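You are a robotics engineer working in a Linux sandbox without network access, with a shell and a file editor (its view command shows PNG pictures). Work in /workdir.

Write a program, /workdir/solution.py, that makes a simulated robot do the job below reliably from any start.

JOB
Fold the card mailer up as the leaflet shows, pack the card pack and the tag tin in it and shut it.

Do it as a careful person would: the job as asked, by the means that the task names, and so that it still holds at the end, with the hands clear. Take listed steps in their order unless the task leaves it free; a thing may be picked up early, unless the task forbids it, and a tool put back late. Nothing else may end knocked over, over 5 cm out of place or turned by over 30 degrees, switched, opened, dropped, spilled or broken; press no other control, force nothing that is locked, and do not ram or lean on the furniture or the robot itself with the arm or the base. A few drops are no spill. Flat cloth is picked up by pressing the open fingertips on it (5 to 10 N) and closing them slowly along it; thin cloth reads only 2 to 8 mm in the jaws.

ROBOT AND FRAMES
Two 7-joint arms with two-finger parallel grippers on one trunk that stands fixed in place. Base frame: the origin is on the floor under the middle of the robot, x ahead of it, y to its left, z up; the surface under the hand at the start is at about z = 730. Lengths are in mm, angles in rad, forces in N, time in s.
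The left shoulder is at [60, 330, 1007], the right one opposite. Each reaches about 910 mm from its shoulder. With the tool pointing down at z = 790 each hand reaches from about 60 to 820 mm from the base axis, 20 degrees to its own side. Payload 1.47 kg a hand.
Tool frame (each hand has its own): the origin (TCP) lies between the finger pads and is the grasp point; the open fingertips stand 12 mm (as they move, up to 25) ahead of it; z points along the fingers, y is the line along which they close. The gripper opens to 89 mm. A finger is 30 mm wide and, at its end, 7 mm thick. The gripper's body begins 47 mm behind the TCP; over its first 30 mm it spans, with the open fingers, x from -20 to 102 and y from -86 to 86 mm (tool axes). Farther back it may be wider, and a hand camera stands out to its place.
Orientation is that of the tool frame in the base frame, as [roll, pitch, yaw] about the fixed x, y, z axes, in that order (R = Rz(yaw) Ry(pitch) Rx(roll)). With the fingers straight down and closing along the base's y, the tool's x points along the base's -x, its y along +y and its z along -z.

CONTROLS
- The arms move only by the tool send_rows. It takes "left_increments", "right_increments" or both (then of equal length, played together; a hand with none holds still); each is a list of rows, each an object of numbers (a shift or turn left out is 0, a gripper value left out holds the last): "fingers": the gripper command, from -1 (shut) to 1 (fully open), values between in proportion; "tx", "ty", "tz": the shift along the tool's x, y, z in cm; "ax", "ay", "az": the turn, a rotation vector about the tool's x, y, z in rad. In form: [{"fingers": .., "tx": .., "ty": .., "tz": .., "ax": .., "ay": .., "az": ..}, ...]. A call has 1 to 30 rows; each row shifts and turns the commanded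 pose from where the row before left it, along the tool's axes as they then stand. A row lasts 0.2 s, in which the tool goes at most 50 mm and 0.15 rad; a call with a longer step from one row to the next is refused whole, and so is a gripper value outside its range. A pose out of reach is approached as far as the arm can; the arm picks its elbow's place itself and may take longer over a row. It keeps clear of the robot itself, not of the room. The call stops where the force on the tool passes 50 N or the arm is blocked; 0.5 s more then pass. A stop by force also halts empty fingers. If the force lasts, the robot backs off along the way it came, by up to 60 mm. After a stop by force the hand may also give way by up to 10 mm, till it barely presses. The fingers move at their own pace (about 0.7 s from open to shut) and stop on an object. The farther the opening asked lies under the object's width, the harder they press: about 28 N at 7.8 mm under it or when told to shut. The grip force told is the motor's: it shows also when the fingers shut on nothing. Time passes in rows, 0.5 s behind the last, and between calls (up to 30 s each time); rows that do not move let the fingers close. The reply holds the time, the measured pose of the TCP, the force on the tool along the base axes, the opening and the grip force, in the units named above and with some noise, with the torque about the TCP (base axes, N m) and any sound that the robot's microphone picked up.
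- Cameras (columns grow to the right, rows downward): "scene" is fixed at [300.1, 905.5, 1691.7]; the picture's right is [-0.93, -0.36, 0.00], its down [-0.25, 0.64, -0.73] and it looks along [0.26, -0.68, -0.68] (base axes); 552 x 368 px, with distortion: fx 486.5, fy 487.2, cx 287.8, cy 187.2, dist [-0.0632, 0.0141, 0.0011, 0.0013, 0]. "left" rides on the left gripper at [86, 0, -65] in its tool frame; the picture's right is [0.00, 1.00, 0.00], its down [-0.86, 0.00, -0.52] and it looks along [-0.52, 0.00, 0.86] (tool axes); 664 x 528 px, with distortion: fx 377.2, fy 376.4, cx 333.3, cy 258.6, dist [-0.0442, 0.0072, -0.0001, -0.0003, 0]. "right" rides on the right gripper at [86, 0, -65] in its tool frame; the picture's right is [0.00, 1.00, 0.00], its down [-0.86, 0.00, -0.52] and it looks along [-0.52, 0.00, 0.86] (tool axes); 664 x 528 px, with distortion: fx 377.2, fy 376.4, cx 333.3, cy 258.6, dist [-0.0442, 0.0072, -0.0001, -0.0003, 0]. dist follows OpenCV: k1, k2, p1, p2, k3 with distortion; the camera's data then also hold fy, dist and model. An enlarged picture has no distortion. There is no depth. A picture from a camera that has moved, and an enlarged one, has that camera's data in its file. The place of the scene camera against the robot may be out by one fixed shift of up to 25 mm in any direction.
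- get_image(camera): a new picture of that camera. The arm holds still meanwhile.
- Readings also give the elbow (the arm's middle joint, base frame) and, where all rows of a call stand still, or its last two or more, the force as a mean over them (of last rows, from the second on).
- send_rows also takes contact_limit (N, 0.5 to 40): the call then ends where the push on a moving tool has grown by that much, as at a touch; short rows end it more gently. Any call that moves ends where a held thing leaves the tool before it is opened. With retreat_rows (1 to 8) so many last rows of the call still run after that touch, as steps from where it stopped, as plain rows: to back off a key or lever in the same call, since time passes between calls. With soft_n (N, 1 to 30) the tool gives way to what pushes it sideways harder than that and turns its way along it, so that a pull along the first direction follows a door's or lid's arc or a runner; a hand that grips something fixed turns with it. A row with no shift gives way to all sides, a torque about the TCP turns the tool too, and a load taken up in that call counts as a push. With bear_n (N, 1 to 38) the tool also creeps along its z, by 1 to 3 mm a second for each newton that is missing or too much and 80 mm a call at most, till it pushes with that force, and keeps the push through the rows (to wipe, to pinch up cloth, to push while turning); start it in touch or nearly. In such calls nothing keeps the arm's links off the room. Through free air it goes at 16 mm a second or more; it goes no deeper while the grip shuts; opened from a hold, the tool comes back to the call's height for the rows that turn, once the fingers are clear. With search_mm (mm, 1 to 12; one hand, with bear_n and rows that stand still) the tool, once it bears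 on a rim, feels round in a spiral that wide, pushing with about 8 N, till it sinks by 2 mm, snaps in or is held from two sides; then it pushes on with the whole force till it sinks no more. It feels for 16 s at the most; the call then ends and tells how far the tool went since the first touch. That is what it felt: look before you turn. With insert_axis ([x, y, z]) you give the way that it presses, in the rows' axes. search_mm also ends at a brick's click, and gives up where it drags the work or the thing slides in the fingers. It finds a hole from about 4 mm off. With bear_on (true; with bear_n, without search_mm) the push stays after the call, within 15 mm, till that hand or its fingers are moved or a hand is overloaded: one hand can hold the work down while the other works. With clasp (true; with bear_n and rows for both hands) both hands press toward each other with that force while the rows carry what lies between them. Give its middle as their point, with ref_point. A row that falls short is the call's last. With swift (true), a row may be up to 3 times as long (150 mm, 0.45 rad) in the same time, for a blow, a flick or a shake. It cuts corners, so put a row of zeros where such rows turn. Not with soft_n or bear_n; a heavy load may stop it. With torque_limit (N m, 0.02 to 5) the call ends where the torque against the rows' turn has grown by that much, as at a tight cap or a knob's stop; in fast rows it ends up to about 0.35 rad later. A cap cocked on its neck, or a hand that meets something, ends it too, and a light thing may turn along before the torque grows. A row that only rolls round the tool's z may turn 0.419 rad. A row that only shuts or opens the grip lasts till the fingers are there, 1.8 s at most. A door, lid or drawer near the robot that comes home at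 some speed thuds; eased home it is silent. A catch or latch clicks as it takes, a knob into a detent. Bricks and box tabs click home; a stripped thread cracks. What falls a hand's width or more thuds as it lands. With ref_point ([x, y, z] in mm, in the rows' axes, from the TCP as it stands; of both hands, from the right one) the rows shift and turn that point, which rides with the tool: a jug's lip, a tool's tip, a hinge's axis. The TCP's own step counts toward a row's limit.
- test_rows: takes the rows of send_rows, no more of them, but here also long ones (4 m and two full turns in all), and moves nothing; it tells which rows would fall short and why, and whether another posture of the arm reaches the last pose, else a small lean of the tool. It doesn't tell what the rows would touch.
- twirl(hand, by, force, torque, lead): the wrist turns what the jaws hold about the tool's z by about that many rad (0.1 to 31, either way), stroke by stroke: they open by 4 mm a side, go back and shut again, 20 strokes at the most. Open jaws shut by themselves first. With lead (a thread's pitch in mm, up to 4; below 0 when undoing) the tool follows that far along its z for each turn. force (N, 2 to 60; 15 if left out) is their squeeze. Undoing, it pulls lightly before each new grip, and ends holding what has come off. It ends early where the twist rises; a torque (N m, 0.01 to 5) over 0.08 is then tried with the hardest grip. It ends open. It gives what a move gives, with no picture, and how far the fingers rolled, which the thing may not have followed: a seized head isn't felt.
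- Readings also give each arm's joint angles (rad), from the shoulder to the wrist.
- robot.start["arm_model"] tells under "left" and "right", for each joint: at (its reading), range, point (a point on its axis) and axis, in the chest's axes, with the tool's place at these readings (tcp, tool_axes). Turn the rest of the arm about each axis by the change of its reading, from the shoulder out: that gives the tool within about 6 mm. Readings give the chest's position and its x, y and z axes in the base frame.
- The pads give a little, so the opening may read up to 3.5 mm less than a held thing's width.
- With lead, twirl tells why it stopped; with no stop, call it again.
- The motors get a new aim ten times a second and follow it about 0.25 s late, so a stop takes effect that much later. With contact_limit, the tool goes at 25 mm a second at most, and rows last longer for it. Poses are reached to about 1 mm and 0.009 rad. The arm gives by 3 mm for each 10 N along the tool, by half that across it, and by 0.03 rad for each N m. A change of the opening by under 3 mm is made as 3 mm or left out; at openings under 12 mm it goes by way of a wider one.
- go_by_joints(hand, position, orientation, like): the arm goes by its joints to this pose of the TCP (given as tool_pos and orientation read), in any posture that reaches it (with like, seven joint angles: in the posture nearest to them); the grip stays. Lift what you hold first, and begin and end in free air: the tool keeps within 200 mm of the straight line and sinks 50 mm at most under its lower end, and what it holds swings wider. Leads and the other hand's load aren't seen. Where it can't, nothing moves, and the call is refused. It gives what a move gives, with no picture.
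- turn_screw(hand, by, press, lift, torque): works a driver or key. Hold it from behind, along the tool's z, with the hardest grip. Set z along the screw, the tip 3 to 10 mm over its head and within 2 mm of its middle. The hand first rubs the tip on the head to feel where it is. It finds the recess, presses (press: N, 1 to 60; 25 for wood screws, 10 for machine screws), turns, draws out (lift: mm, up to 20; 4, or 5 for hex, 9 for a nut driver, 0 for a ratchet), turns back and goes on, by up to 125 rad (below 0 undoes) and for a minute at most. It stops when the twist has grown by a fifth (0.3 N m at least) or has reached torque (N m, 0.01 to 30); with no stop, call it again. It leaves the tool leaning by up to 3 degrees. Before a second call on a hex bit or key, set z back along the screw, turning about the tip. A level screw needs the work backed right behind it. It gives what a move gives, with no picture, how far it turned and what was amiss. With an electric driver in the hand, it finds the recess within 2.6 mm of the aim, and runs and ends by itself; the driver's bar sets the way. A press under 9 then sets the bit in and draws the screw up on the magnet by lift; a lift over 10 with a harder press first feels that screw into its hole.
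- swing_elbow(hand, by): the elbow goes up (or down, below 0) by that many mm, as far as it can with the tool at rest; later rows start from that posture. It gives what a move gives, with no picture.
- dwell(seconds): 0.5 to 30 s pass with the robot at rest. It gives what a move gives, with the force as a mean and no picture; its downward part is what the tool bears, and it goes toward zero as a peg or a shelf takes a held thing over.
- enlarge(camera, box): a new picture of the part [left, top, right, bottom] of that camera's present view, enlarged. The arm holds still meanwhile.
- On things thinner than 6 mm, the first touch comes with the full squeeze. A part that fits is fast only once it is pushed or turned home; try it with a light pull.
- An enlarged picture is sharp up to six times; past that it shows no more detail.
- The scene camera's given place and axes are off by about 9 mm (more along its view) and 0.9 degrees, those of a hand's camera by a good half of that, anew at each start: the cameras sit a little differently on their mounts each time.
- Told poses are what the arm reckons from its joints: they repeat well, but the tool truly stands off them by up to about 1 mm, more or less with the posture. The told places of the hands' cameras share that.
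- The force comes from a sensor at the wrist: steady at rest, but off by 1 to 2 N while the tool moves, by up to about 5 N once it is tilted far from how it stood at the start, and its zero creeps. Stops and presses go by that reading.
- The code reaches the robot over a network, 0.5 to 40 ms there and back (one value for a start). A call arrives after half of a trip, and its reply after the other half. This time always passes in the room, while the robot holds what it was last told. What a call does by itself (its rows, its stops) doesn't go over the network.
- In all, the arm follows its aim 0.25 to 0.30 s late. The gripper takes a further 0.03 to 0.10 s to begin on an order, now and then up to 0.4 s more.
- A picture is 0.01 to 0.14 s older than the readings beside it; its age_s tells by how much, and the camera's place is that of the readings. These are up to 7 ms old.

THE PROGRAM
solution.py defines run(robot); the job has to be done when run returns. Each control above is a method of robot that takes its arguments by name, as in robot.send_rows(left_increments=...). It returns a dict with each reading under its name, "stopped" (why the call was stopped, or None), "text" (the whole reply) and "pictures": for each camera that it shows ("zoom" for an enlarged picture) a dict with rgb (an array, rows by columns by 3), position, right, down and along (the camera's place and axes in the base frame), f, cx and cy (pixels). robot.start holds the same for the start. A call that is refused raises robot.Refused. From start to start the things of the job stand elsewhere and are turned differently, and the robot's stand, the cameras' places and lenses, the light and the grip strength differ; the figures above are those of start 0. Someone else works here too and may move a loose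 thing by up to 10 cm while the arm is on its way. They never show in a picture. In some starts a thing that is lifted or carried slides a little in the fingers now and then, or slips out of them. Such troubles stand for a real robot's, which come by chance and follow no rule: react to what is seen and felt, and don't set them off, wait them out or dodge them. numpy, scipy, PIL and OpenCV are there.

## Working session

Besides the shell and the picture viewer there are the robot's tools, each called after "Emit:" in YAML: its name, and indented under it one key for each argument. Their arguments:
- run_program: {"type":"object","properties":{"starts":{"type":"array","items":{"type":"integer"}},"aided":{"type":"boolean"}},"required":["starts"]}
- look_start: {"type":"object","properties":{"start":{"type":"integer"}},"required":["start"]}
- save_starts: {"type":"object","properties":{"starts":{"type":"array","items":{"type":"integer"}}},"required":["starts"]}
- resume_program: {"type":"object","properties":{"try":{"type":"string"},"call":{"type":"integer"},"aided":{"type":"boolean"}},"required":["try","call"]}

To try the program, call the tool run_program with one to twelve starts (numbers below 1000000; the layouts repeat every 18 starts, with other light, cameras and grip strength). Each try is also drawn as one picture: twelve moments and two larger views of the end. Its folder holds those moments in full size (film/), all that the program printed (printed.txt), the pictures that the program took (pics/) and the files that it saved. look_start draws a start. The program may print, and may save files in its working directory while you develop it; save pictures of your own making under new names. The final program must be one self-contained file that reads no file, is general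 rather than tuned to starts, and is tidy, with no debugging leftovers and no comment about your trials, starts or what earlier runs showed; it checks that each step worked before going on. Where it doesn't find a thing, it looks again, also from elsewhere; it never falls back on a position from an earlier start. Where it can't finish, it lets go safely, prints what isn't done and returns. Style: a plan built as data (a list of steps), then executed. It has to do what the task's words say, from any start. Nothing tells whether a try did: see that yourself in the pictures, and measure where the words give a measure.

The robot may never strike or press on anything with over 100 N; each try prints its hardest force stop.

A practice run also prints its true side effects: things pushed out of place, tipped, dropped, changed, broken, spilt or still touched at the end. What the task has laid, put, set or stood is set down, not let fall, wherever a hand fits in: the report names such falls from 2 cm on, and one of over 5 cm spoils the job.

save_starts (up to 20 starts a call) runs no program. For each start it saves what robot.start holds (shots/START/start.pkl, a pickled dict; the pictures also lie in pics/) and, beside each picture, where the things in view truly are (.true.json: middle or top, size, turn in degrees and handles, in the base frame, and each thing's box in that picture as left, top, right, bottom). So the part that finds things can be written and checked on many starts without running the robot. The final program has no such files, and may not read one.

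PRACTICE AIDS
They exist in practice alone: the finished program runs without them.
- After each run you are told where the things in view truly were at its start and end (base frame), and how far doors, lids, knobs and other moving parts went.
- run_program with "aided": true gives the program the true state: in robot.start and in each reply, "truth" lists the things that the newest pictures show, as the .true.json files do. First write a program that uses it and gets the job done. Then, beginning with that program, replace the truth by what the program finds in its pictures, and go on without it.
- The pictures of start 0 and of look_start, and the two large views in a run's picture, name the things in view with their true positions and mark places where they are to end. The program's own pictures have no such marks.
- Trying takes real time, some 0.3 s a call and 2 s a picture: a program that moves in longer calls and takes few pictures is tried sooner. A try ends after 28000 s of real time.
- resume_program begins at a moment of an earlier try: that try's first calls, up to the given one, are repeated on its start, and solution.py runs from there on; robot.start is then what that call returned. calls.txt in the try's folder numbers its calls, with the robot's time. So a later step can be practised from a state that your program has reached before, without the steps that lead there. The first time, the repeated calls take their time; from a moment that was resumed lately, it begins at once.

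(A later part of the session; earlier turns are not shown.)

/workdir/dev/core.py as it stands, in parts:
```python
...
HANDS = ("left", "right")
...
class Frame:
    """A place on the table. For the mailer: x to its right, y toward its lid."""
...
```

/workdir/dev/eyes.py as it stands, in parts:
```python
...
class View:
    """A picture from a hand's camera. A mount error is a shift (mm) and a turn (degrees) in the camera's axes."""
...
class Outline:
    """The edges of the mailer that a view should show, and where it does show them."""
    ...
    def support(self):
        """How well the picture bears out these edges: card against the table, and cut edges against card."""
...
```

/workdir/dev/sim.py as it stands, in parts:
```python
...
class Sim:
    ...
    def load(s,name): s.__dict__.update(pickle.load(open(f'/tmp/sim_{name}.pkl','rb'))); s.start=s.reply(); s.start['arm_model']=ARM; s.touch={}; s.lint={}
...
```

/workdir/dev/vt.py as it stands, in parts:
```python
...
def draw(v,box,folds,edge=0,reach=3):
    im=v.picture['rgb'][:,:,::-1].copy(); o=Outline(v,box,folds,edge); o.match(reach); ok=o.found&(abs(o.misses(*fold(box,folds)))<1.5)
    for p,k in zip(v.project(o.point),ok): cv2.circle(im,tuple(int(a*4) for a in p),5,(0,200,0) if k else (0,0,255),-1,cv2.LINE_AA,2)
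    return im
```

```bash
cd /workdir; sed -n 330,630p dev/job.py; cat dev/real.py
```

```text
        over = pinch(self.folds["front"], 36)
        arms.jump(hand, backed(self.by(over, z=30), 50))
        arms.go(hand, backed(over, 45), over)
        arms.grip(hand, 0)
        if not 1 < arms.opening(hand) < 6:
            raise Stopped("the front wall is not between the fingers")
        arms.go(hand, pinch(90, 0), angle=0.08)

    def let_go(self, hand):
        self.arms.grip(hand, 30)
        self.arms.go(hand, backed(self.arms.aim[hand], 70))

    def right_back(self):
        """Pushes the lid forward by its wing until the back wall stands upright."""
        arms, by = self.arms, self.by
        pose = self.behind_wing(150, 135)
        self.hold_front("left")
        arms.jump("right", by(pose, 80, -40, 20))
        arms.go("right", by(pose, 60), pose)
        arms.go("right", by(pose, y=-110), by(pose, y=-50), by(pose, 80, -50), step=25)
        arms.go("right", by(pose, 90, -170, 30))
        self.let_go("left")

    def under_side(self, s, deg):
        """Shut fingers under a side wall that is raised, still unrolled, by deg."""
        along, normal = panel(s * X, deg)
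        fingers, camera = roller(s, np.interp(deg, (40, 90), (48, 34)), np.interp(deg, (15, 70), (0, 25)))
        face = vec(s * HALF_X, -12, CARD / 2) - normal * CARD / 2
        back = np.sign(tool_axes(fingers, camera)[:, 1] @ (-s * X * cos(48) + Z * sin(48)))
        by_edge = self.box.pose(face + 130 * along, fingers, camera, 0, (0, back * 12.5, -24))
        by_tip = self.box.pose(face + 110 * along, fingers, camera, 0, (0, back * 9, -3))
        return shifted(by_edge, np.interp(deg, (35, 60), (0, 1)) * (by_tip[0] - by_edge[0]))

    def on_inner(self, s, deg):
        """One finger on an inner wall rolled over by deg, the other ready outside the outer wall."""
        along, normal = Z * cos(deg) - s * X * sin(deg), -s * X * cos(deg) - Z * sin(deg)
        top = min(deg, 90)
        hinge = vec(s * HALF_X, -12, CARD / 2 + WALL) + 6.4 * (Z * cos(top) - s * X * sin(top))
        fingers, camera = roller(s, np.interp(deg, (0, 50, 85), (34, 16, 0)), 25)
        point = hinge + np.interp(deg, (100, 140), (42, 50)) * along - normal * CARD / 2
        opening = np.interp(deg, (20, 70), (0, 52)) if deg < 90 else HALF_X + 1 - s * point[0]
        inward = np.sign(tool_axes(fingers, camera)[:, 1] @ (-s * X))
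        offset = (np.interp(deg, (0, 60), (0, -12)), inward * (opening / 2 + np.interp(deg, (0, 60, 90), (9, 6, 0.5))), -1)
        return self.box.pose(point, fingers, camera, opening, offset)

    def fold_side(self, hand):
        """Raises a side wall, rolls it over the ears and squeezes it until its tabs are home."""
        arms, by, s, other = self.arms, self.by, SIDE[hand], OTHER[hand]
        under = self.under_side(s, 14)
        self.hold_front(other)
        arms.jump(hand, by(under, s * 45, 0, 70))
        arms.go(hand, by(under, s * 45))
        held, (reach, deg) = arms.aim[other], (HALF_X, 9) if self.locked_sides() else (234, 6.5)
        pivot, tilt = self.box.world((-s * reach, 0, 0)), turn(self.box.axes @ Y, -s * deg)
        arms.go(other, (pivot + tilt @ (held[0] - pivot), tilt @ held[1], 0), step=10, angle=0.04)
        arms.go(hand, under, step=20)
        arms.go(other, held, by(held, z=-3), step=10, angle=0.04)
        arms.go(hand, *[self.under_side(s, a) for a in sweep(14, 90, 8)])
        arms.go(hand, *[self.on_inner(s, a) for a in sweep(0, 148, 8)])
        rolled = arms.aim[hand]
        for lift in (2, 3, 4, 5, 6, 3, 5, 7):
            arms.go(hand, opened(by(rolled, s * 5, 0, lift), 26))
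            arms.grip(hand, 0)
            if arms.opening(hand) < 12:
                break
            arms.go(hand, rolled)
        top = self.box.push_pose((s * 99, 0, WALL + CARD), rolled[1][:, 2] @ self.box.axes, Y, -Z)
        arms.go(hand, opened(by(rolled, s * 11, 0, 4), 26), opened(by(top, z=20), 26))
        arms.grip(hand, 0)
        arms.press(hand, top, 12)
        arms.go(hand, by(top, z=20), by(top, s * 30, -60, 90))
        arms.go(other, held)
        self.let_go(other)
        self.folds.update({f"{hand} {name}": deg for name, deg in LOCKED.items()}, front=90.0, back=90.0)

    # Packing

    def is_packed(self, thing):
        return thing in self.places and (np.abs(self.box.local(self.places[thing].origin)[:2]) < (75, 40)).all()

    def on_thing(self, thing, place, z, opening):
        """Fingers straight down, their tips z over the table, astride a thing at place; the camera toward its x."""
        return opened(place.pose((thing.ahead, 0, z), -Z, X, thing.width), opening)

    def search(self, thing):
        """Looks over the table from one spot after another until the thing shows."""
        for x, y in ((0, 280), (120, 330), (-60, 380), (60, 170)):
            for hand in HANDS:
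                s = SIDE[hand]
                self.arms.jump(hand, (vec(self.box.origin[0] + x, -s * y, 1080), tool_axes(-Z, -X + s * Y), 0.0))
            self.note_things([self.picture(h) for h in HANDS])
            if thing in self.places:
                return
        raise Unfinished(f"the {thing.name} cannot be found")

    def pick_up(self, thing):
        """Hovers over the thing until it is seen to lie under the hand, and grips it. Returns the hand and the place."""
        arms = self.arms
        for _ in range(5):
            if thing not in self.places:
                self.search(thing)
                if self.is_packed(thing):
                    raise Stopped(f"the {thing.name} is in the tray already")
            place = self.places.pop(thing)
            hand = "left" if place.origin[1] > self.box.origin[1] else "right"
            heading = min((wrap(place.yaw + a) for a in thing.headings), key=lambda a: abs(a + SIDE[hand] * 20))
            place = Frame(*place.origin[:2], heading)
            arms.jump(hand, self.on_thing(thing, place, 140, OPEN))
            seen = find_thing([self.picture(hand)], thing, TABLE_Z + THING_HEIGHT, place.origin[:2], (200, 200))
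            if not seen:
                continue
            self.places[thing] = seen
            spin = min((wrap(seen.yaw + a - heading) for a in thing.headings), key=abs)
            if np.linalg.norm(seen.origin - place.origin) > 20 or abs(spin) > 20:
                continue
            place = Frame(*seen.origin[:2], heading + spin)
            arms.go(hand, self.on_thing(thing, place, 30, OPEN))
            if not arms.go(hand, self.on_thing(thing, place, 4, OPEN), step=5, contact_limit=6):
                arms.grip(hand, thing.width - 12)
                if self.holds(hand, thing):
                    return hand, place
                arms.grip(hand, OPEN)
            self.rise(hand)
        raise Stopped(f"the {thing.name} cannot be gripped")

    def holds(self, hand, thing):
        return abs(self.arms.opening(hand) - thing.width) < 6

    def pack(self, thing):
        """Carries a thing low to the tray, lifts it over the wall and sets it down inside."""
        arms, grip = self.arms, thing.width - 12
        hand, start = self.pick_up(thing)
        s, self.carrier = SIDE[hand], hand
        del self.places[thing]
        last = self.box.yaw + 90 + s * thing.swing

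        def pose(x, y, z, heading):
            return self.on_thing(thing, Frame(*self.box.world((x, y, 0))[:2], heading), z, grip)

        def carry(*poses, **options):
            why = arms.go(hand, *poses, **options)
            if not self.holds(hand, thing):
                raise Stopped(f"the {thing.name} slipped from the fingers")
            return why

        carry(self.on_thing(thing, start, 22, grip), pose(s * 280, 0, 22, start.yaw), step=25)
        carry(*[pose(s * 280, 0, 22, a) for a in sweep(start.yaw, s * 120, 60)], pose(s * 190, -20, 22, s * 145))
        x, y = thing.spot
        carry(pose(s * 190, -25, 90, s * 145), pose(x, -25, 90, last), step=25)
        meant = self.box.world((x, -25, 0))
        seen = find_thing([self.picture(hand)], thing, TABLE_Z + 86 + THING_HEIGHT, meant[:2], (90, 90))
        if seen:
            x, y = (x, y) - np.clip((seen.origin - meant) @ self.box.axes, -20, 20)[:2]
        carry(pose(x, y, 90, last))
        carry(pose(x, y, CARD + 1, last), step=5, contact_limit=4)
        if self.box.local(arms.aim[hand][0])[2] > 62:
            carry(pose(x, y, 90, last), pose(x, -25, 90, last), pose(s * 190, -25, 90, s * 145))
            raise Stopped(f"the {thing.name} caught on a wall")
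        arms.grip(hand, thing.width + 7)
        self.carrier = None
        arms.go(hand, self.by(arms.aim[hand], z=100), self.by(arms.aim[hand], s * 30, -80, 140))

    # The lid

    def on_tuck(self, deg, opening):
        """The right hand astride the tuck flap, which is folded forward by deg."""
        along = lid_panel(deg)[0]
        point = vec(62, HALF_Y, CARD / 2 + WALL + LID) + 27 * along
        return self.box.pose(point, -X * cos(30) - along * sin(30), -along, opening)

    def fold_tuck(self):
        arms, start = self.arms, self.on_tuck(0, 60)
        self.hold_front("left")
        arms.jump("right", backed(start, 90))
        arms.go("right", start)
        arms.grip("right", 0)
        arms.go("right", *[self.on_tuck(a, 0) for a in [*sweep(0, 104, 7), *sweep(104, 55, 7)]])
        self.let_go("right")
        self.let_go("left")

    def on_wing(self, s, deg):
        """One finger behind a wing that is folded by deg, the other ready behind the lid."""
        along, normal = s * X * cos(deg) - Y * sin(deg), -Y * cos(deg) - s * X * sin(deg)
        out = np.interp(deg, (0, 50, 85), (30, 16, 0))
        fingers = (-s * X * cos(out) - Y * sin(out)) * cos(20) - Z * sin(20)
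        point = vec(s * 92.5, HALF_Y, 108) + 36 * along - normal * CARD / 2
        opening = np.interp(deg, (20, 70), (0, 46)) if deg < 90 else HALF_Y + np.interp(deg, (105, 135), (10, 2)) - point[1]
        forward = np.sign(tool_axes(fingers, Z)[:, 1] @ -Y)
        offset = (np.interp(deg, (0, 60), (0, 12)), forward * (opening / 2 + np.interp(deg, (0, 60, 90), (9, 6, 0.5))), -1)
        return self.box.pose(point, fingers, Z, opening, offset)

    def fold_wing(self, hand):
        """Sweeps a wing round against the lid, from where it springs back to square."""
        arms, by, s = self.arms, self.by, SIDE[hand]
        start, last = self.on_wing(s, 0), self.on_wing(s, 80)
        self.hold_front(OTHER[hand])
        arms.jump(hand, by(start, s * 80, -20, 10))
        arms.go(hand, by(start, s * 40, 14), by(start, 0, 14), *[self.on_wing(s, a) for a in [*sweep(0, 90, 10), *sweep(90, 172, 10)]])
        arms.go(hand, *[self.on_wing(s, a) for a in sweep(172, 80, 12)], by(last, s * 60), by(last, s * 80, -80, 40))
        self.let_go(OTHER[hand])

    def on_lid(self, lid, tuck):
        """The right hand astride the tuck's crease: one finger on the lid, closed by lid, one on the tuck, folded by tuck."""
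        (along, normal), (flap, face) = lid_panel(lid), lid_panel(lid + tuck)
        crease = vec(np.interp(lid, (0, 40), (50, -10)), HALF_Y, CARD / 2 + WALL) + LID * along
        on_lid, on_tuck = crease - 30 * along + normal * CARD / 2, crease + 36 * flap + face * CARD / 2
        across = on_tuck - on_lid
        out = unit(np.cross(across, X))
        out = out * np.sign(out @ normal)
        lean = np.interp(lid, (0, 36), (70, 32))
        return self.box.pose((on_lid + on_tuck) / 2, -X * sin(lean) - out * cos(lean), out, np.linalg.norm(across) - 1, (-13, 0, -1))

    def shut_lid(self):
        """Leans the lid over, curls the tuck in behind the front wall and presses the lid home."""
        arms, by = self.arms, self.by
        hold = self.box.pose((-104, -5, WALL + 3), X * sin(25) - Z * cos(25), -X, 0, (-5, 0, 0))
        start = self.on_lid(-10, 35)
        arms.jump("left", by(hold, -30, -30, 70))
        arms.bear_down("left", hold, 34)
        arms.jump("right", by(start, 100, -20, 20))
        arms.go("right", by(start, 60), start)
        arms.go("right", *[self.on_lid(a, np.interp(a, (0, 25), (35, 44))) for a in sweep(-10, 36, 8)])
        arms.go("right", *[self.on_lid(np.interp(a, (44, 117), (36, 54)), a) for a in sweep(44, 117, 9)])
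        arms.go("right", *[self.on_lid(a, 117) for a in sweep(54, 68, 4)])
        arms.go("right", *[self.on_lid(68, a) for a in sweep(117, 40, 10)])
        arms.resync("left")
        arms.go("left", by(arms.aim["left"], z=20), by(arms.aim["left"], -60, 0, 60))
        arms.go("right", *[self.on_lid(a, np.interp(a, (68, 90), (40, 5))) for a in sweep(68, 94, 4)])
        arms.go("right", by(arms.aim["right"], z=20), by(arms.aim["right"], z=130), step=15)
        self.folds.update(lid=90.0, tuck=90.0)

    def draw_back(self):
        """Sets down what is carried, lets go and takes both hands up and away, from wherever they are."""
        arms = self.arms
        for hand in HANDS:
            arms.resync(hand)
        if self.carrier and arms.opening(self.carrier) > arms.aim[self.carrier][2] + 4:
            pose = arms.aim[self.carrier]
            arms.move({self.carrier: [shifted(pose, (TABLE_Z + 25 - pose[0][2]) * Z)]}, step=5, contact_limit=4)
        self.carrier = None
        for hand in sorted(HANDS, key=lambda h: -arms.aim[h][0][2]):
            pose = opened(arms.aim[hand], min(OPEN, arms.opening(hand) + 12))
            if pose[0][2] < TABLE_Z + 280:
                away = backed(pose, 70)
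                arms.move({hand: [pose, away, shifted(away, max(0.0, TABLE_Z + 230 - away[0][2]) * Z)]}, step=25)


# A step is done when its folds rest at these angles or more and its check, if it has one, holds.
Step = namedtuple("Step", "text action arguments folds check", defaults=((), {}, None))
PLAN = [
    Step("lift the back wall", Job.lift_back, folds={"back": 46}),
    Step("lift the front wall", Job.lift_front, folds={"front": 25}),
    Step("stand the back wall up", Job.crease_back, folds={"back": 81}),
    Step("stand the front wall up", Job.crease_front, folds={"front": 74}),
    *[Step(f"fold the {side} {wall} ear in", Job.fold_ear, (side, wall), {f"{side} {wall} ear": 65})
      for side in SIDE for wall in ("back", "front")],
    Step("bring the back wall upright again", Job.right_back, folds={"back": 82}),
    *[Step(f"raise the {side} side and roll it over the ears", Job.fold_side, (side,), {f"{side} outer": 84})
      for side in SIDE],
    *[Step(f"pack the {thing.name}", Job.pack, (thing,), check=Job.is_packed) for thing in (PACK, TIN)],
    Step("fold the tuck flap", Job.fold_tuck, folds={"tuck": 35}),
    *[Step(f"fold the {side} wing", Job.fold_wing, (side,), {f"{side} wing": 75}) for side in SIDE],
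    Step("shut the lid", Job.shut_lid, folds={"lid": 85}),
]
TRIES = 4


def is_done(job, step):
    folded = all(job.folds[name] >= least for name, least in step.folds.items())
    return folded and (step.check is None or step.check(job, *step.arguments))


def carry_out(job, step):
    """Acts and looks until the step is seen to be done."""
    for _ in range(TRIES):
        if is_done(job, step):
            return
        try:
            step.action(job, *step.arguments)
        except Stopped as trouble:
            print(f"{step.text}: {trouble}")
            job.draw_back()
        job.look(list(step.folds))
    if not is_done(job, step):
        raise Unfinished(f"it failed {TRIES} times")


def run(robot):
    job, steps = Job(robot), list(PLAN)
    try:
        job.survey()
        while steps:
            carry_out(job, steps[0])
            steps.pop(0)
        print("The mailer is folded, packed and shut.")
    except Unfinished as trouble:
        print(f"Giving up: {trouble}. Not done:", "; ".join(step.text for step in steps))
        job.draw_back()


import sys as _sys, pickle as _pickle
_T, _n, _last, _job, _looks = {}, [0], {}, [], []
_log = open('log.txt', 'w', buffering=1)
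_TN = {'front': 'front wall', 'back': 'back wall', 'tuck': 'tuck flap', 'lid': 'lid'}
for _s in HANDS:
    _TN.update({f'{_s} outer': f'{_s} outer wall', f'{_s} inner': f'{_s} inner wall', f'{_s} top': f'{_s} wall top', f'{_s} wing': f'{_s} lid wing',
                f'{_s} front ear': f'{_s} front ear', f'{_s} back ear': f'{_s} back ear'})
def _ab(n): return ''.join(w[0] for w in n.split())
def _upd(r): _T.update({t['name'].replace('card mailer ', ''): t for t in r.get('truth', [])})
def _true(n): return _T.get(_TN[n], {}).get('now', np.nan)
def _off(J):
    if 'card mailer' not in _T or J.box is None: return ''
    m = _T['card mailer']; d = J.box.local(m['centre'])
    return f"d={d[0]:.0f},{d[1]:.0f},{wrap(m['yaw'] - J.box.yaw):.0f}" + (f" t{m['tilt']}" if m['tilt'] else '')
_call0 = Arms.call
def _call(self, c, **a):
    f = _sys._getframe(1); J = _job[0]
    while f.f_back and not (isinstance(f.f_locals.get('self'), Job) and f.f_code.co_name not in ('carry', 'picture', 'rise')): f = f.f_back
    try: r = _call0(self, c, **a)
    except Stopped as x: print(_n[0], f.f_code.co_name, f.f_lineno, x, file=_log); raise
    _n[0] += 1; _upd(r); q = self.reply
    ch = {_ab(_TN[n]): _true(n) for n in _TN if abs(_true(n) - _last.get(_ab(_TN[n]), 0)) > 1.5}; _last.update(ch)
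    ax = J.box.axes if J.box else np.eye(3)
    fo = ' '.join(h[0] + ','.join(f'{v:.0f}' for v in ax.T @ self.force(h)) for h in HANDS if np.linalg.norm(self.force(h)) > 2.5)
    lim = ' '.join(f'{h[0]}J{i + 1}!' for h in HANDS for i, (v, g) in enumerate(zip(q[h + '_joint angles'], self.model[h].range)) if min(v - g[0], g[1] - v) < 0.15)
    gr = ' '.join(f"{h[0]}w{q[h + '_opening']:.1f}" for h in HANDS if q[h + '_gripper_force'] > 8 and q[h + '_opening'] > 1)
    th = ''
    for n in ('card pack', 'tag tin'):
        if n in _T:
            p = np.array(_T[n]['centre'], float)
            if np.linalg.norm(p - _last.get(n, p * 0)) > 1.5: th += f" {n[-3:]}={np.round(p).astype(int).tolist()}t{_T[n].get('tilt')}".replace(', ', ','); _last[n] = p
    snd = ''.join(' ' + w for w in ('click', 'thud') if w in r['text'])
    who = a.get('hand', a.get('camera', ''))[:1] or ''.join(h[0] for h in HANDS if h + '_increments' in a)
    print(_n[0], f'{f.f_code.co_name}:{f.f_lineno}', c[0] + who, _off(J), *[f'{k}={v:.0f}' for k, v in ch.items()], fo, lim, gr + th + snd, (r['stopped'] or '')[:70], 'SHORT' * ('out of reach' in r['text']), file=_log)
    return r
Arms.call = _call
_init0 = Job.__init__
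def _init(self, robot): _init0(self, robot); _job.append(self); _upd(robot.start)
Job.__init__ = _init
_locate0 = locate
def locate(views, box, folds, loose, changed, edge):
    b, f, seen = _locate0(views, box, folds, loose, changed, edge); J = _job[0]
    _looks.append(dict(n=_n[0], cams=[{k: v for k, v in w.picture.items() if k != 'rgb'} for w in views], box=(*box.origin[:2], box.yaw), folds=dict(folds), loose=loose, changed=changed, edge=edge,
                       mounts=dict(J.mounts), T=dict(_T), got=((*b.origin[:2], b.yaw), dict(f)), places={t.name: (*p.origin[:2], p.yaw) for t, p in J.places.items()}))
    _pickle.dump(_looks, open('looks.pkl', 'wb'))
    k = J.box; J.box = b; off = _off(J); J.box = k
    names = list(changed) + [n for n in loose if n not in changed and abs(f[n] - _true(n)) > 5]
    line = f"{_n[0]} {b.origin[0]:.0f},{b.origin[1]:.0f},{b.yaw:.0f} {off.replace('d=0,0,0', '').replace('-0', '0').replace('d=0,0,0', '')} s{share(seen):.2f} " + ' '.join(f'{_ab(_TN[n])}={f[n]:.0f}' + (f'/{_true(n):.0f}' if _T else '') for n in names)
    print('LOOK', line, file=_log); print(' ', line)
    return b, f, seen
def resume(robot, run, n):
    J = Job(robot); L = [l for l in RESUME if l['n'] == n][0]; _n[0] = n
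    J.mounts = {h: np.array(m) for h, m in L['mounts'].items()}; J.edge = L['edge']; J.box = Frame(*L['got'][0]); J.folds = dict(L['got'][1])
    J.places = {t: Frame(*L['places'][t.name]) for t in (PACK, TIN) if t.name in L['places']}; J.mind_mailer()
    J.arms.aim = {h: opened(J.arms.aim[h], 0.0) for h in HANDS}
    return J
def chunk(names, n=2):
    """log the moves made from these methods in pieces of n poses"""
    go0 = Arms.go
    def go(self, hand, *poses, **o):
        if _sys._getframe(1).f_code.co_name in names and len(poses) > 5:
            for i in range(0, len(poses), n): go0(self, hand, *poses[i:i + n], **o)
        else: return go0(self, hand, *poses, **o)
    Arms.go = go
```

```bash
cd /workdir; cat dev/vt.py; cat dev/r; cat dev/lg; ls runs | tail -20; ls runs/032_start7 runs/032_start7/pics | head -80; grep LOOK runs/032_start7/log.txt runs/032_start12/log.txt
```

```text
import pickle,time,sys
for f in ('core.py','eyes.py'): exec(compile(open('/workdir/dev/'+f).read(),f,'exec'))
np.set_printoptions(precision=2,suppress=True,linewidth=170)
def loadv(path,hand):
    c,r,T=pickle.load(open(path+'.pkl','rb')); c['rgb']=cv2.imread(path+'.png')[:,:,::-1]; v=View(hand,c); v.T=T; v.r=r; return v
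def fine(T):
    P={'card mailer':(0,0),'front wall':(0,-93),'back wall':(0,93),'lid':(0,184.5),'tuck flap':(0,272.7)}
    for n,s in SIDE.items(): P.update({n+' outer wall':(s*134.7,0),n+' wall top':(s*169.5,0),n+' inner wall':(s*204.2,0),n+' front ear':(s*128.5,-93.5),n+' back ear':(s*128.5,93.5)})
    ks=[k for k in P if k in T]; m=T['card mailer']
    return least_squares(lambda v:np.ravel([Frame(*v).world((*P[k],0))[:2]-T[k]['centre'][:2] for k in ks]),[*m['centre'][:2],m['yaw']]).x
def draw(v,box,folds,edge=0,reach=3):
    im=v.picture['rgb'][:,:,::-1].copy(); o=Outline(v,box,folds,edge); o.match(reach); ok=o.found&(abs(o.misses(*fold(box,folds)))<1.5)
    for p,k in zip(v.project(o.point),ok): cv2.circle(im,tuple(int(a*4) for a in p),5,(0,200,0) if k else (0,0,255),-1,cv2.LINE_AA,2)
    return im
#!/bin/bash
PYTHONPATH=/workdir/dev:$PYTHONPATH PYTHONDONTWRITEBYTECODE=1 python3 "$@"
#!/bin/bash
# lg RUN from to
awk -v a=$2 -v b=$3 '($1>=a && $1<=b) || ($1=="LOOK" && $2>=a && $2<=b)' /workdir/runs/$1*/log.txt | sed -E 's/ +/ /g; s/-0([, ])/0\1/g; s/ d=0,0,0//; s/ [lr]w(2\.[5-9]|3\.[0-3])//' | cut -c1-150 | grep -vE '^[0-9]+ [a-z_]+:[0-9]+ [gs][lr]+( d=-?[01],-?[01],-?[01])? *$'
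018_start3
019_start10
019_start12
019_start3
020_start3
021_start3
022_start3
023_start3
024_start3
025_start3
026_start3
027_start3
028_start3
029_start3
030_start3
031_start3
032_start12
032_start7
033_start12
034_start12
runs/032_start7:
calls.txt
film
film.png
log.txt
looks.pkl
pics
printed.txt
solution.py

runs/032_start7/pics:
000_left.json
000_left.png
000_right.json
000_right.png
000_scene.json
000_scene.png
004_left.json
004_left.png
005_right.json
005_right.png
012_left.json
012_left.png
013_right.json
013_right.png
020_left.json
020_left.png
021_right.json
021_right.png
027_left.json
027_left.png
028_right.json
028_right.png
035_left.json
035_left.png
036_right.json
036_right.png
042_left.json
042_left.png
043_right.json
043_right.png
050_left.json
050_left.png
051_right.json
051_right.png
057_left.json
057_left.png
058_right.json
058_right.png
065_left.json
065_left.png
066_right.json
066_right.png
095_left.json
095_left.png
096_right.json
096_right.png
125_left.json
125_left.png
126_right.json
126_right.png
135_left.json
135_left.png
136_right.json
136_right.png
142_left.json
142_left.png
143_right.json
143_right.png
170_left.json
170_left.png
171_right.json
171_right.png
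179_left.json
179_left.png
180_right.json
180_right.png
186_left.json
186_left.png
187_right.json
runs/032_start7/log.txt:LOOK 16 423,118,-109 d=-1,2,-1 s0.99 
runs/032_start7/log.txt:LOOK 22 406,122,-102 d=-1,2,-1 s0.99 
runs/032_start7/log.txt:LOOK 28 398,121,-98 d=-1,2,-1 s1.00 
runs/032_start7/log.txt:LOOK 34 394,121,-96 d=-1,2,-1 s0.98 
runs/032_start7/log.txt:LOOK 40 388,121,-94 d=-1,2,-1 s0.99 
runs/032_start7/log.txt:LOOK 46 385,121,-92 d=-1,2,-1 s0.98 
runs/032_start7/log.txt:LOOK 52 383,121,-92 d=-1,2,0 s0.98 
runs/032_start7/log.txt:LOOK 77 384,123,-91 d=-1,0,-1 s0.82 bw=53/53
runs/032_start7/log.txt:LOOK 102 427,99,-89 d=0,-1,-1 s0.85 fw=14/33 lfe=9/1
runs/032_start7/log.txt:LOOK 110 389,122,-90 d=-1,1,0 s0.84 fw=15/32
runs/032_start7/log.txt:LOOK 116 381,121,-90 d=0,2,-1 s0.87 fw=16/32
runs/032_start7/log.txt:LOOK 141 427,100,-89 d=0,0,-1 s0.83 fw=15/33 lfe=8/1
runs/032_start7/log.txt:LOOK 149 387,123,-90 d=0,2,0 s0.87 fw=16/33 lfe=6/1
runs/032_start7/log.txt:LOOK 155 381,120,-90 d=-1,1,-1 s0.83 fw=16/33
runs/032_start7/log.txt:LOOK 180 427,98,-89 d=-1,0,-1 s0.85 fw=16/34 lfe=8/1
runs/032_start7/log.txt:LOOK 188 388,123,-90 d=0,1,0 s0.87 fw=17/33
runs/032_start7/log.txt:LOOK 194 382,121,-90 d=0,1,-1 s0.85 fw=18/33
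runs/032_start7/log.txt:LOOK 219 422,98,-89 d=0,0,-1 s0.81 fw=16/35 lfe=8/1
runs/032_start12/log.txt:LOOK 16 498,16,-87 d=0,2,0 s1.00 
runs/032_start12/log.txt:LOOK 22 482,25,-89 d=-1,2,0 s0.99 
runs/032_start12/log.txt:LOOK 49 482,26,-89 d=-1,0,0 s0.82 bw=51/51 rlw=10/16
runs/032_start12/log.txt:LOOK 74 479,-24,-90 d=0,1,1 s0.85 fw=33/33
runs/032_start12/log.txt:LOOK 106 475,-25,-91 d=0,1,1 s0.88 bw=85/86
runs/032_start12/log.txt:LOOK 137 478,-25,-90 d=0,1,0 s0.93 fw=81/82
runs/032_start12/log.txt:LOOK 162 478,-25,-90 d=0,1,0 s0.95 rbe=88/86
runs/032_start12/log.txt:LOOK 185 477,-25,-90 d=0,1,1 s0.91 rfe=84/88 fw=79/70
runs/032_start12/log.txt:LOOK 208 477,-25,-90 d=0,1,0 s0.91 lbe=86/85 rfe=83/88
runs/032_start12/log.txt:LOOK 231 477,-25,-90 d=0,1,0 s0.92 lfe=86/88 rfe=81/88
runs/032_start12/log.txt:LOOK 251 476,-24,-90 d=1,1,0 s0.94 bw=84/85 fw=69/82 rfe=80/88
runs/032_start12/log.txt:LOOK 310 474,-25,-91 d=2,1,0 s0.61 row=32/38 l=-7/0 llw=-12/0
runs/032_start12/log.txt:LOOK 327 474,-23,-93 d=2,1,0 s0.89 row=26/38 fw=90/82 rfe=80/88 rbe=78/83
runs/032_start12/log.txt:LOOK 386 471,-26,-94 d=3,0,0 s0.76 row=86/39 l=-15/0 llw=-5/0 rlw=9/15
runs/032_start12/log.txt:LOOK 422 474,-23,-95 d=5,1,1 s0.66 low=42/50 l=-14/0 llw=-6/0 rlw=7/15
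runs/032_start12/log.txt:LOOK 480 473,-26,-96 d=3,0,1 s0.52 low=12/39 l=-16/-0 llw=-7/0 rlw=-0/13
runs/032_start12/log.txt:LOOK 486 472,-28,-96 d=1,1,1 s0.63 low=4/39 l=-17/-0 llw=-9/0 rlw=2/13
runs/032_start12/log.txt:LOOK 503 473,-31,-95 d=1,0,1 s0.46 low=12/40 l=-19/-0 llw=-6/0 rlw=-3/13
runs/032_start12/log.txt:LOOK 509 473,-34,-94 d=-2,0,0 s0.58 low=4/40 l=-20/-0 llw=-13/0 rlw=6/13
runs/032_start12/log.txt:LOOK 531 477,-33,-94 d=2,0,1 s0.49 low=10/38 l=-21/-0 llw=-8/0 rlw=-1/13
runs/032_start12/log.txt:LOOK 537 477,-34,-94 d=1,0,1 s0.52 low=4/38 l=-23/-0 llw=-15/0 rlw=4/13
runs/032_start12/log.txt:LOOK 543 477,-33,-94 d=2,0,1 s0.56 low=12/38 l=-22/-0 llw=-9/0 rlw=6/13
```

```bash
cd /workdir; cat > dev/lk.py <<'E'
from vt import *
import glob,json
_TN = {'front': 'front wall', 'back': 'back wall', 'tuck': 'tuck flap', 'lid': 'lid'}
for _s in HANDS:
    _TN.update({f'{_s} outer': f'{_s} outer wall', f'{_s} inner': f'{_s} inner wall', f'{_s} top': f'{_s} wall top', f'{_s} wing': f'{_s} lid wing',
                f'{_s} front ear': f'{_s} front ear', f'{_s} back ear': f'{_s} back ear'})
def looks(run):
    """every look of a run with its views"""
    d=glob.glob(f'/workdir/runs/{run}*')[0]; Ls=pickle.load(open(d+'/looks.pkl','rb'))
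    js=[(f,json.load(open(f))) for f in sorted(glob.glob(d+'/pics/*_left.json')+glob.glob(d+'/pics/*_right.json'))]
    used=set()
    for L in Ls:
        L['files']=[]
        for h,c in zip(HANDS,L['cams']):
            cand=[(np.linalg.norm(np.array(j.get('position',j.get('pos')))-c['position']),f) for f,j in js if f.endswith(h+'.json') and f not in used and not f.endswith('000_'+h+'.json')]
            f=[f for e,f in cand if e<0.3][0]; used.add(f); L['files'].append(f[:-5]+'.png')
        L['true']={n:L['T'].get(t,{}).get('now',np.nan) for n,t in _TN.items()}
    return Ls
def views(L):
    return [View(h,{**c,'rgb':cv2.imread(f)[:,:,::-1]},L['mounts'][h]) for h,c,f in zip(HANDS,L['cams'],L['files'])]
E
cat > /tmp/a1.py <<'E'
from lk import *
Ls=looks('032_start7'); L=[l for l in Ls if l['n']==102][0]; vs=views(L)
print(L['files'],L['true'])
box=Frame(*L['got'][0]); 
ims=[np.hstack([draw(v,box,f,L['edge']) for v in vs]) for f in (L['got'][1],{**L['got'][1],'front':33,'left front ear':1,'right front ear':1})]
cv2.imwrite('/tmp/o.png',np.vstack(ims))
for a in range(0,60,3): print(a,[round(Outline(v,box,{**L['got'][1],'front':a,'left front ear':1},L['edge']).support(),2) for v in vs])
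E
dev/r /tmp/a1.py
```

```text
['/workdir/runs/032_start7/pics/125_left.png', '/workdir/runs/032_start7/pics/126_right.png'] {'front': 32.6, 'back': 50.2, 'tuck': -0.0, 'lid': 0.5, 'left outer': 0.3, 'left inner': -0.0, 'left top': 0.4, 'left wing': 0.0, 'left front ear': 1.2, 'left back ear': 0.1, 'right outer': 0.0, 'right inner': -0.0, 'right top': 0.3, 'right wing': 10.0, 'right front ear': 0.0, 'right back ear': 0.0}
0 [np.float32(5.94), np.float32(6.18)]
3 [np.float32(6.36), np.float32(6.51)]
6 [np.float32(6.54), np.float32(6.52)]
9 [np.float32(7.09), np.float32(7.19)]
12 [np.float32(8.18), np.float32(8.21)]
15 [np.float32(8.93), np.float32(8.83)]
18 [np.float32(8.89), np.float32(8.82)]
21 [np.float32(8.38), np.float32(8.74)]
24 [np.float32(8.62), np.float32(8.69)]
27 [np.float32(9.1), np.float32(8.6)]
30 [np.float32(9.35), np.float32(7.92)]
33 [np.float32(2.01), np.float32(1.57)]
36 [np.float32(1.78), np.float32(1.39)]
39 [np.float32(0.92), np.float32(1.2)]
42 [np.float32(3.16), np.float32(3.57)]
45 [np.float32(2.89), np.float32(3.4)]
48 [np.float32(2.24), np.float32(3.03)]
51 [np.float32(2.11), np.float32(3.28)]
54 [np.float32(2.37), np.float32(2.99)]
57 [np.float32(2.07), np.float32(2.81)]
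```

View /tmp/o.png

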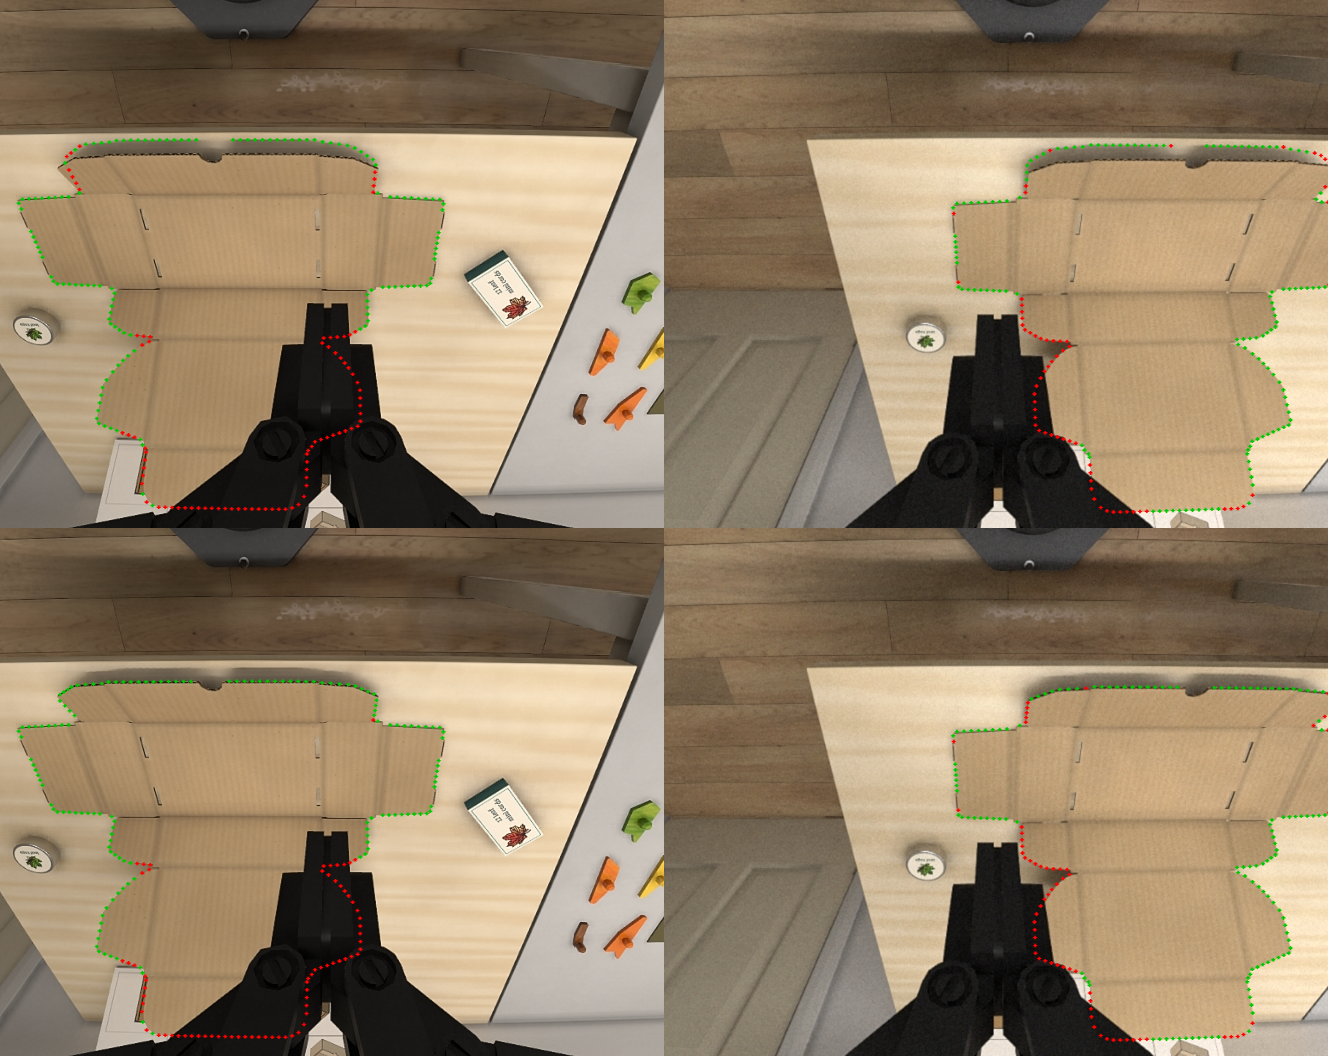

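```bash
cd /workdir; cat > /tmp/a2.py <<'E'
from lk import *
fs=['runs/032_start7/pics/125_left.png','runs/032_start7/pics/126_right.png']
Ls=looks('032_start12'); 
for n in (185,251): fs+= [l for l in Ls if l['n']==n][0]['files']
out=[]
for f in fs:
    im=cv2.imread(f).astype(np.float32); b=cv2.GaussianBlur(im,(0,0),0.7)
    c=np.log(b[...,0]+8)-np.log(b[...,2]+8)
    g=np.clip((c+0.9)*255,0,255).astype(np.uint8)
    out.append(cv2.cvtColor(g,cv2.COLOR_GRAY2BGR))
o=np.vstack([np.hstack(out[i:i+2]) for i in (0,2,4)])
cv2.imwrite('/tmp/o.png',cv2.resize(o,None,fx=0.85,fy=0.85,interpolation=cv2.INTER_AREA))
E
dev/r /tmp/a2.py; ls shots | tr '\n' ' '
```

```text
0 1 10 11 12 13 14 15 16 17 2 3 4 5 6 7 8 9 
```

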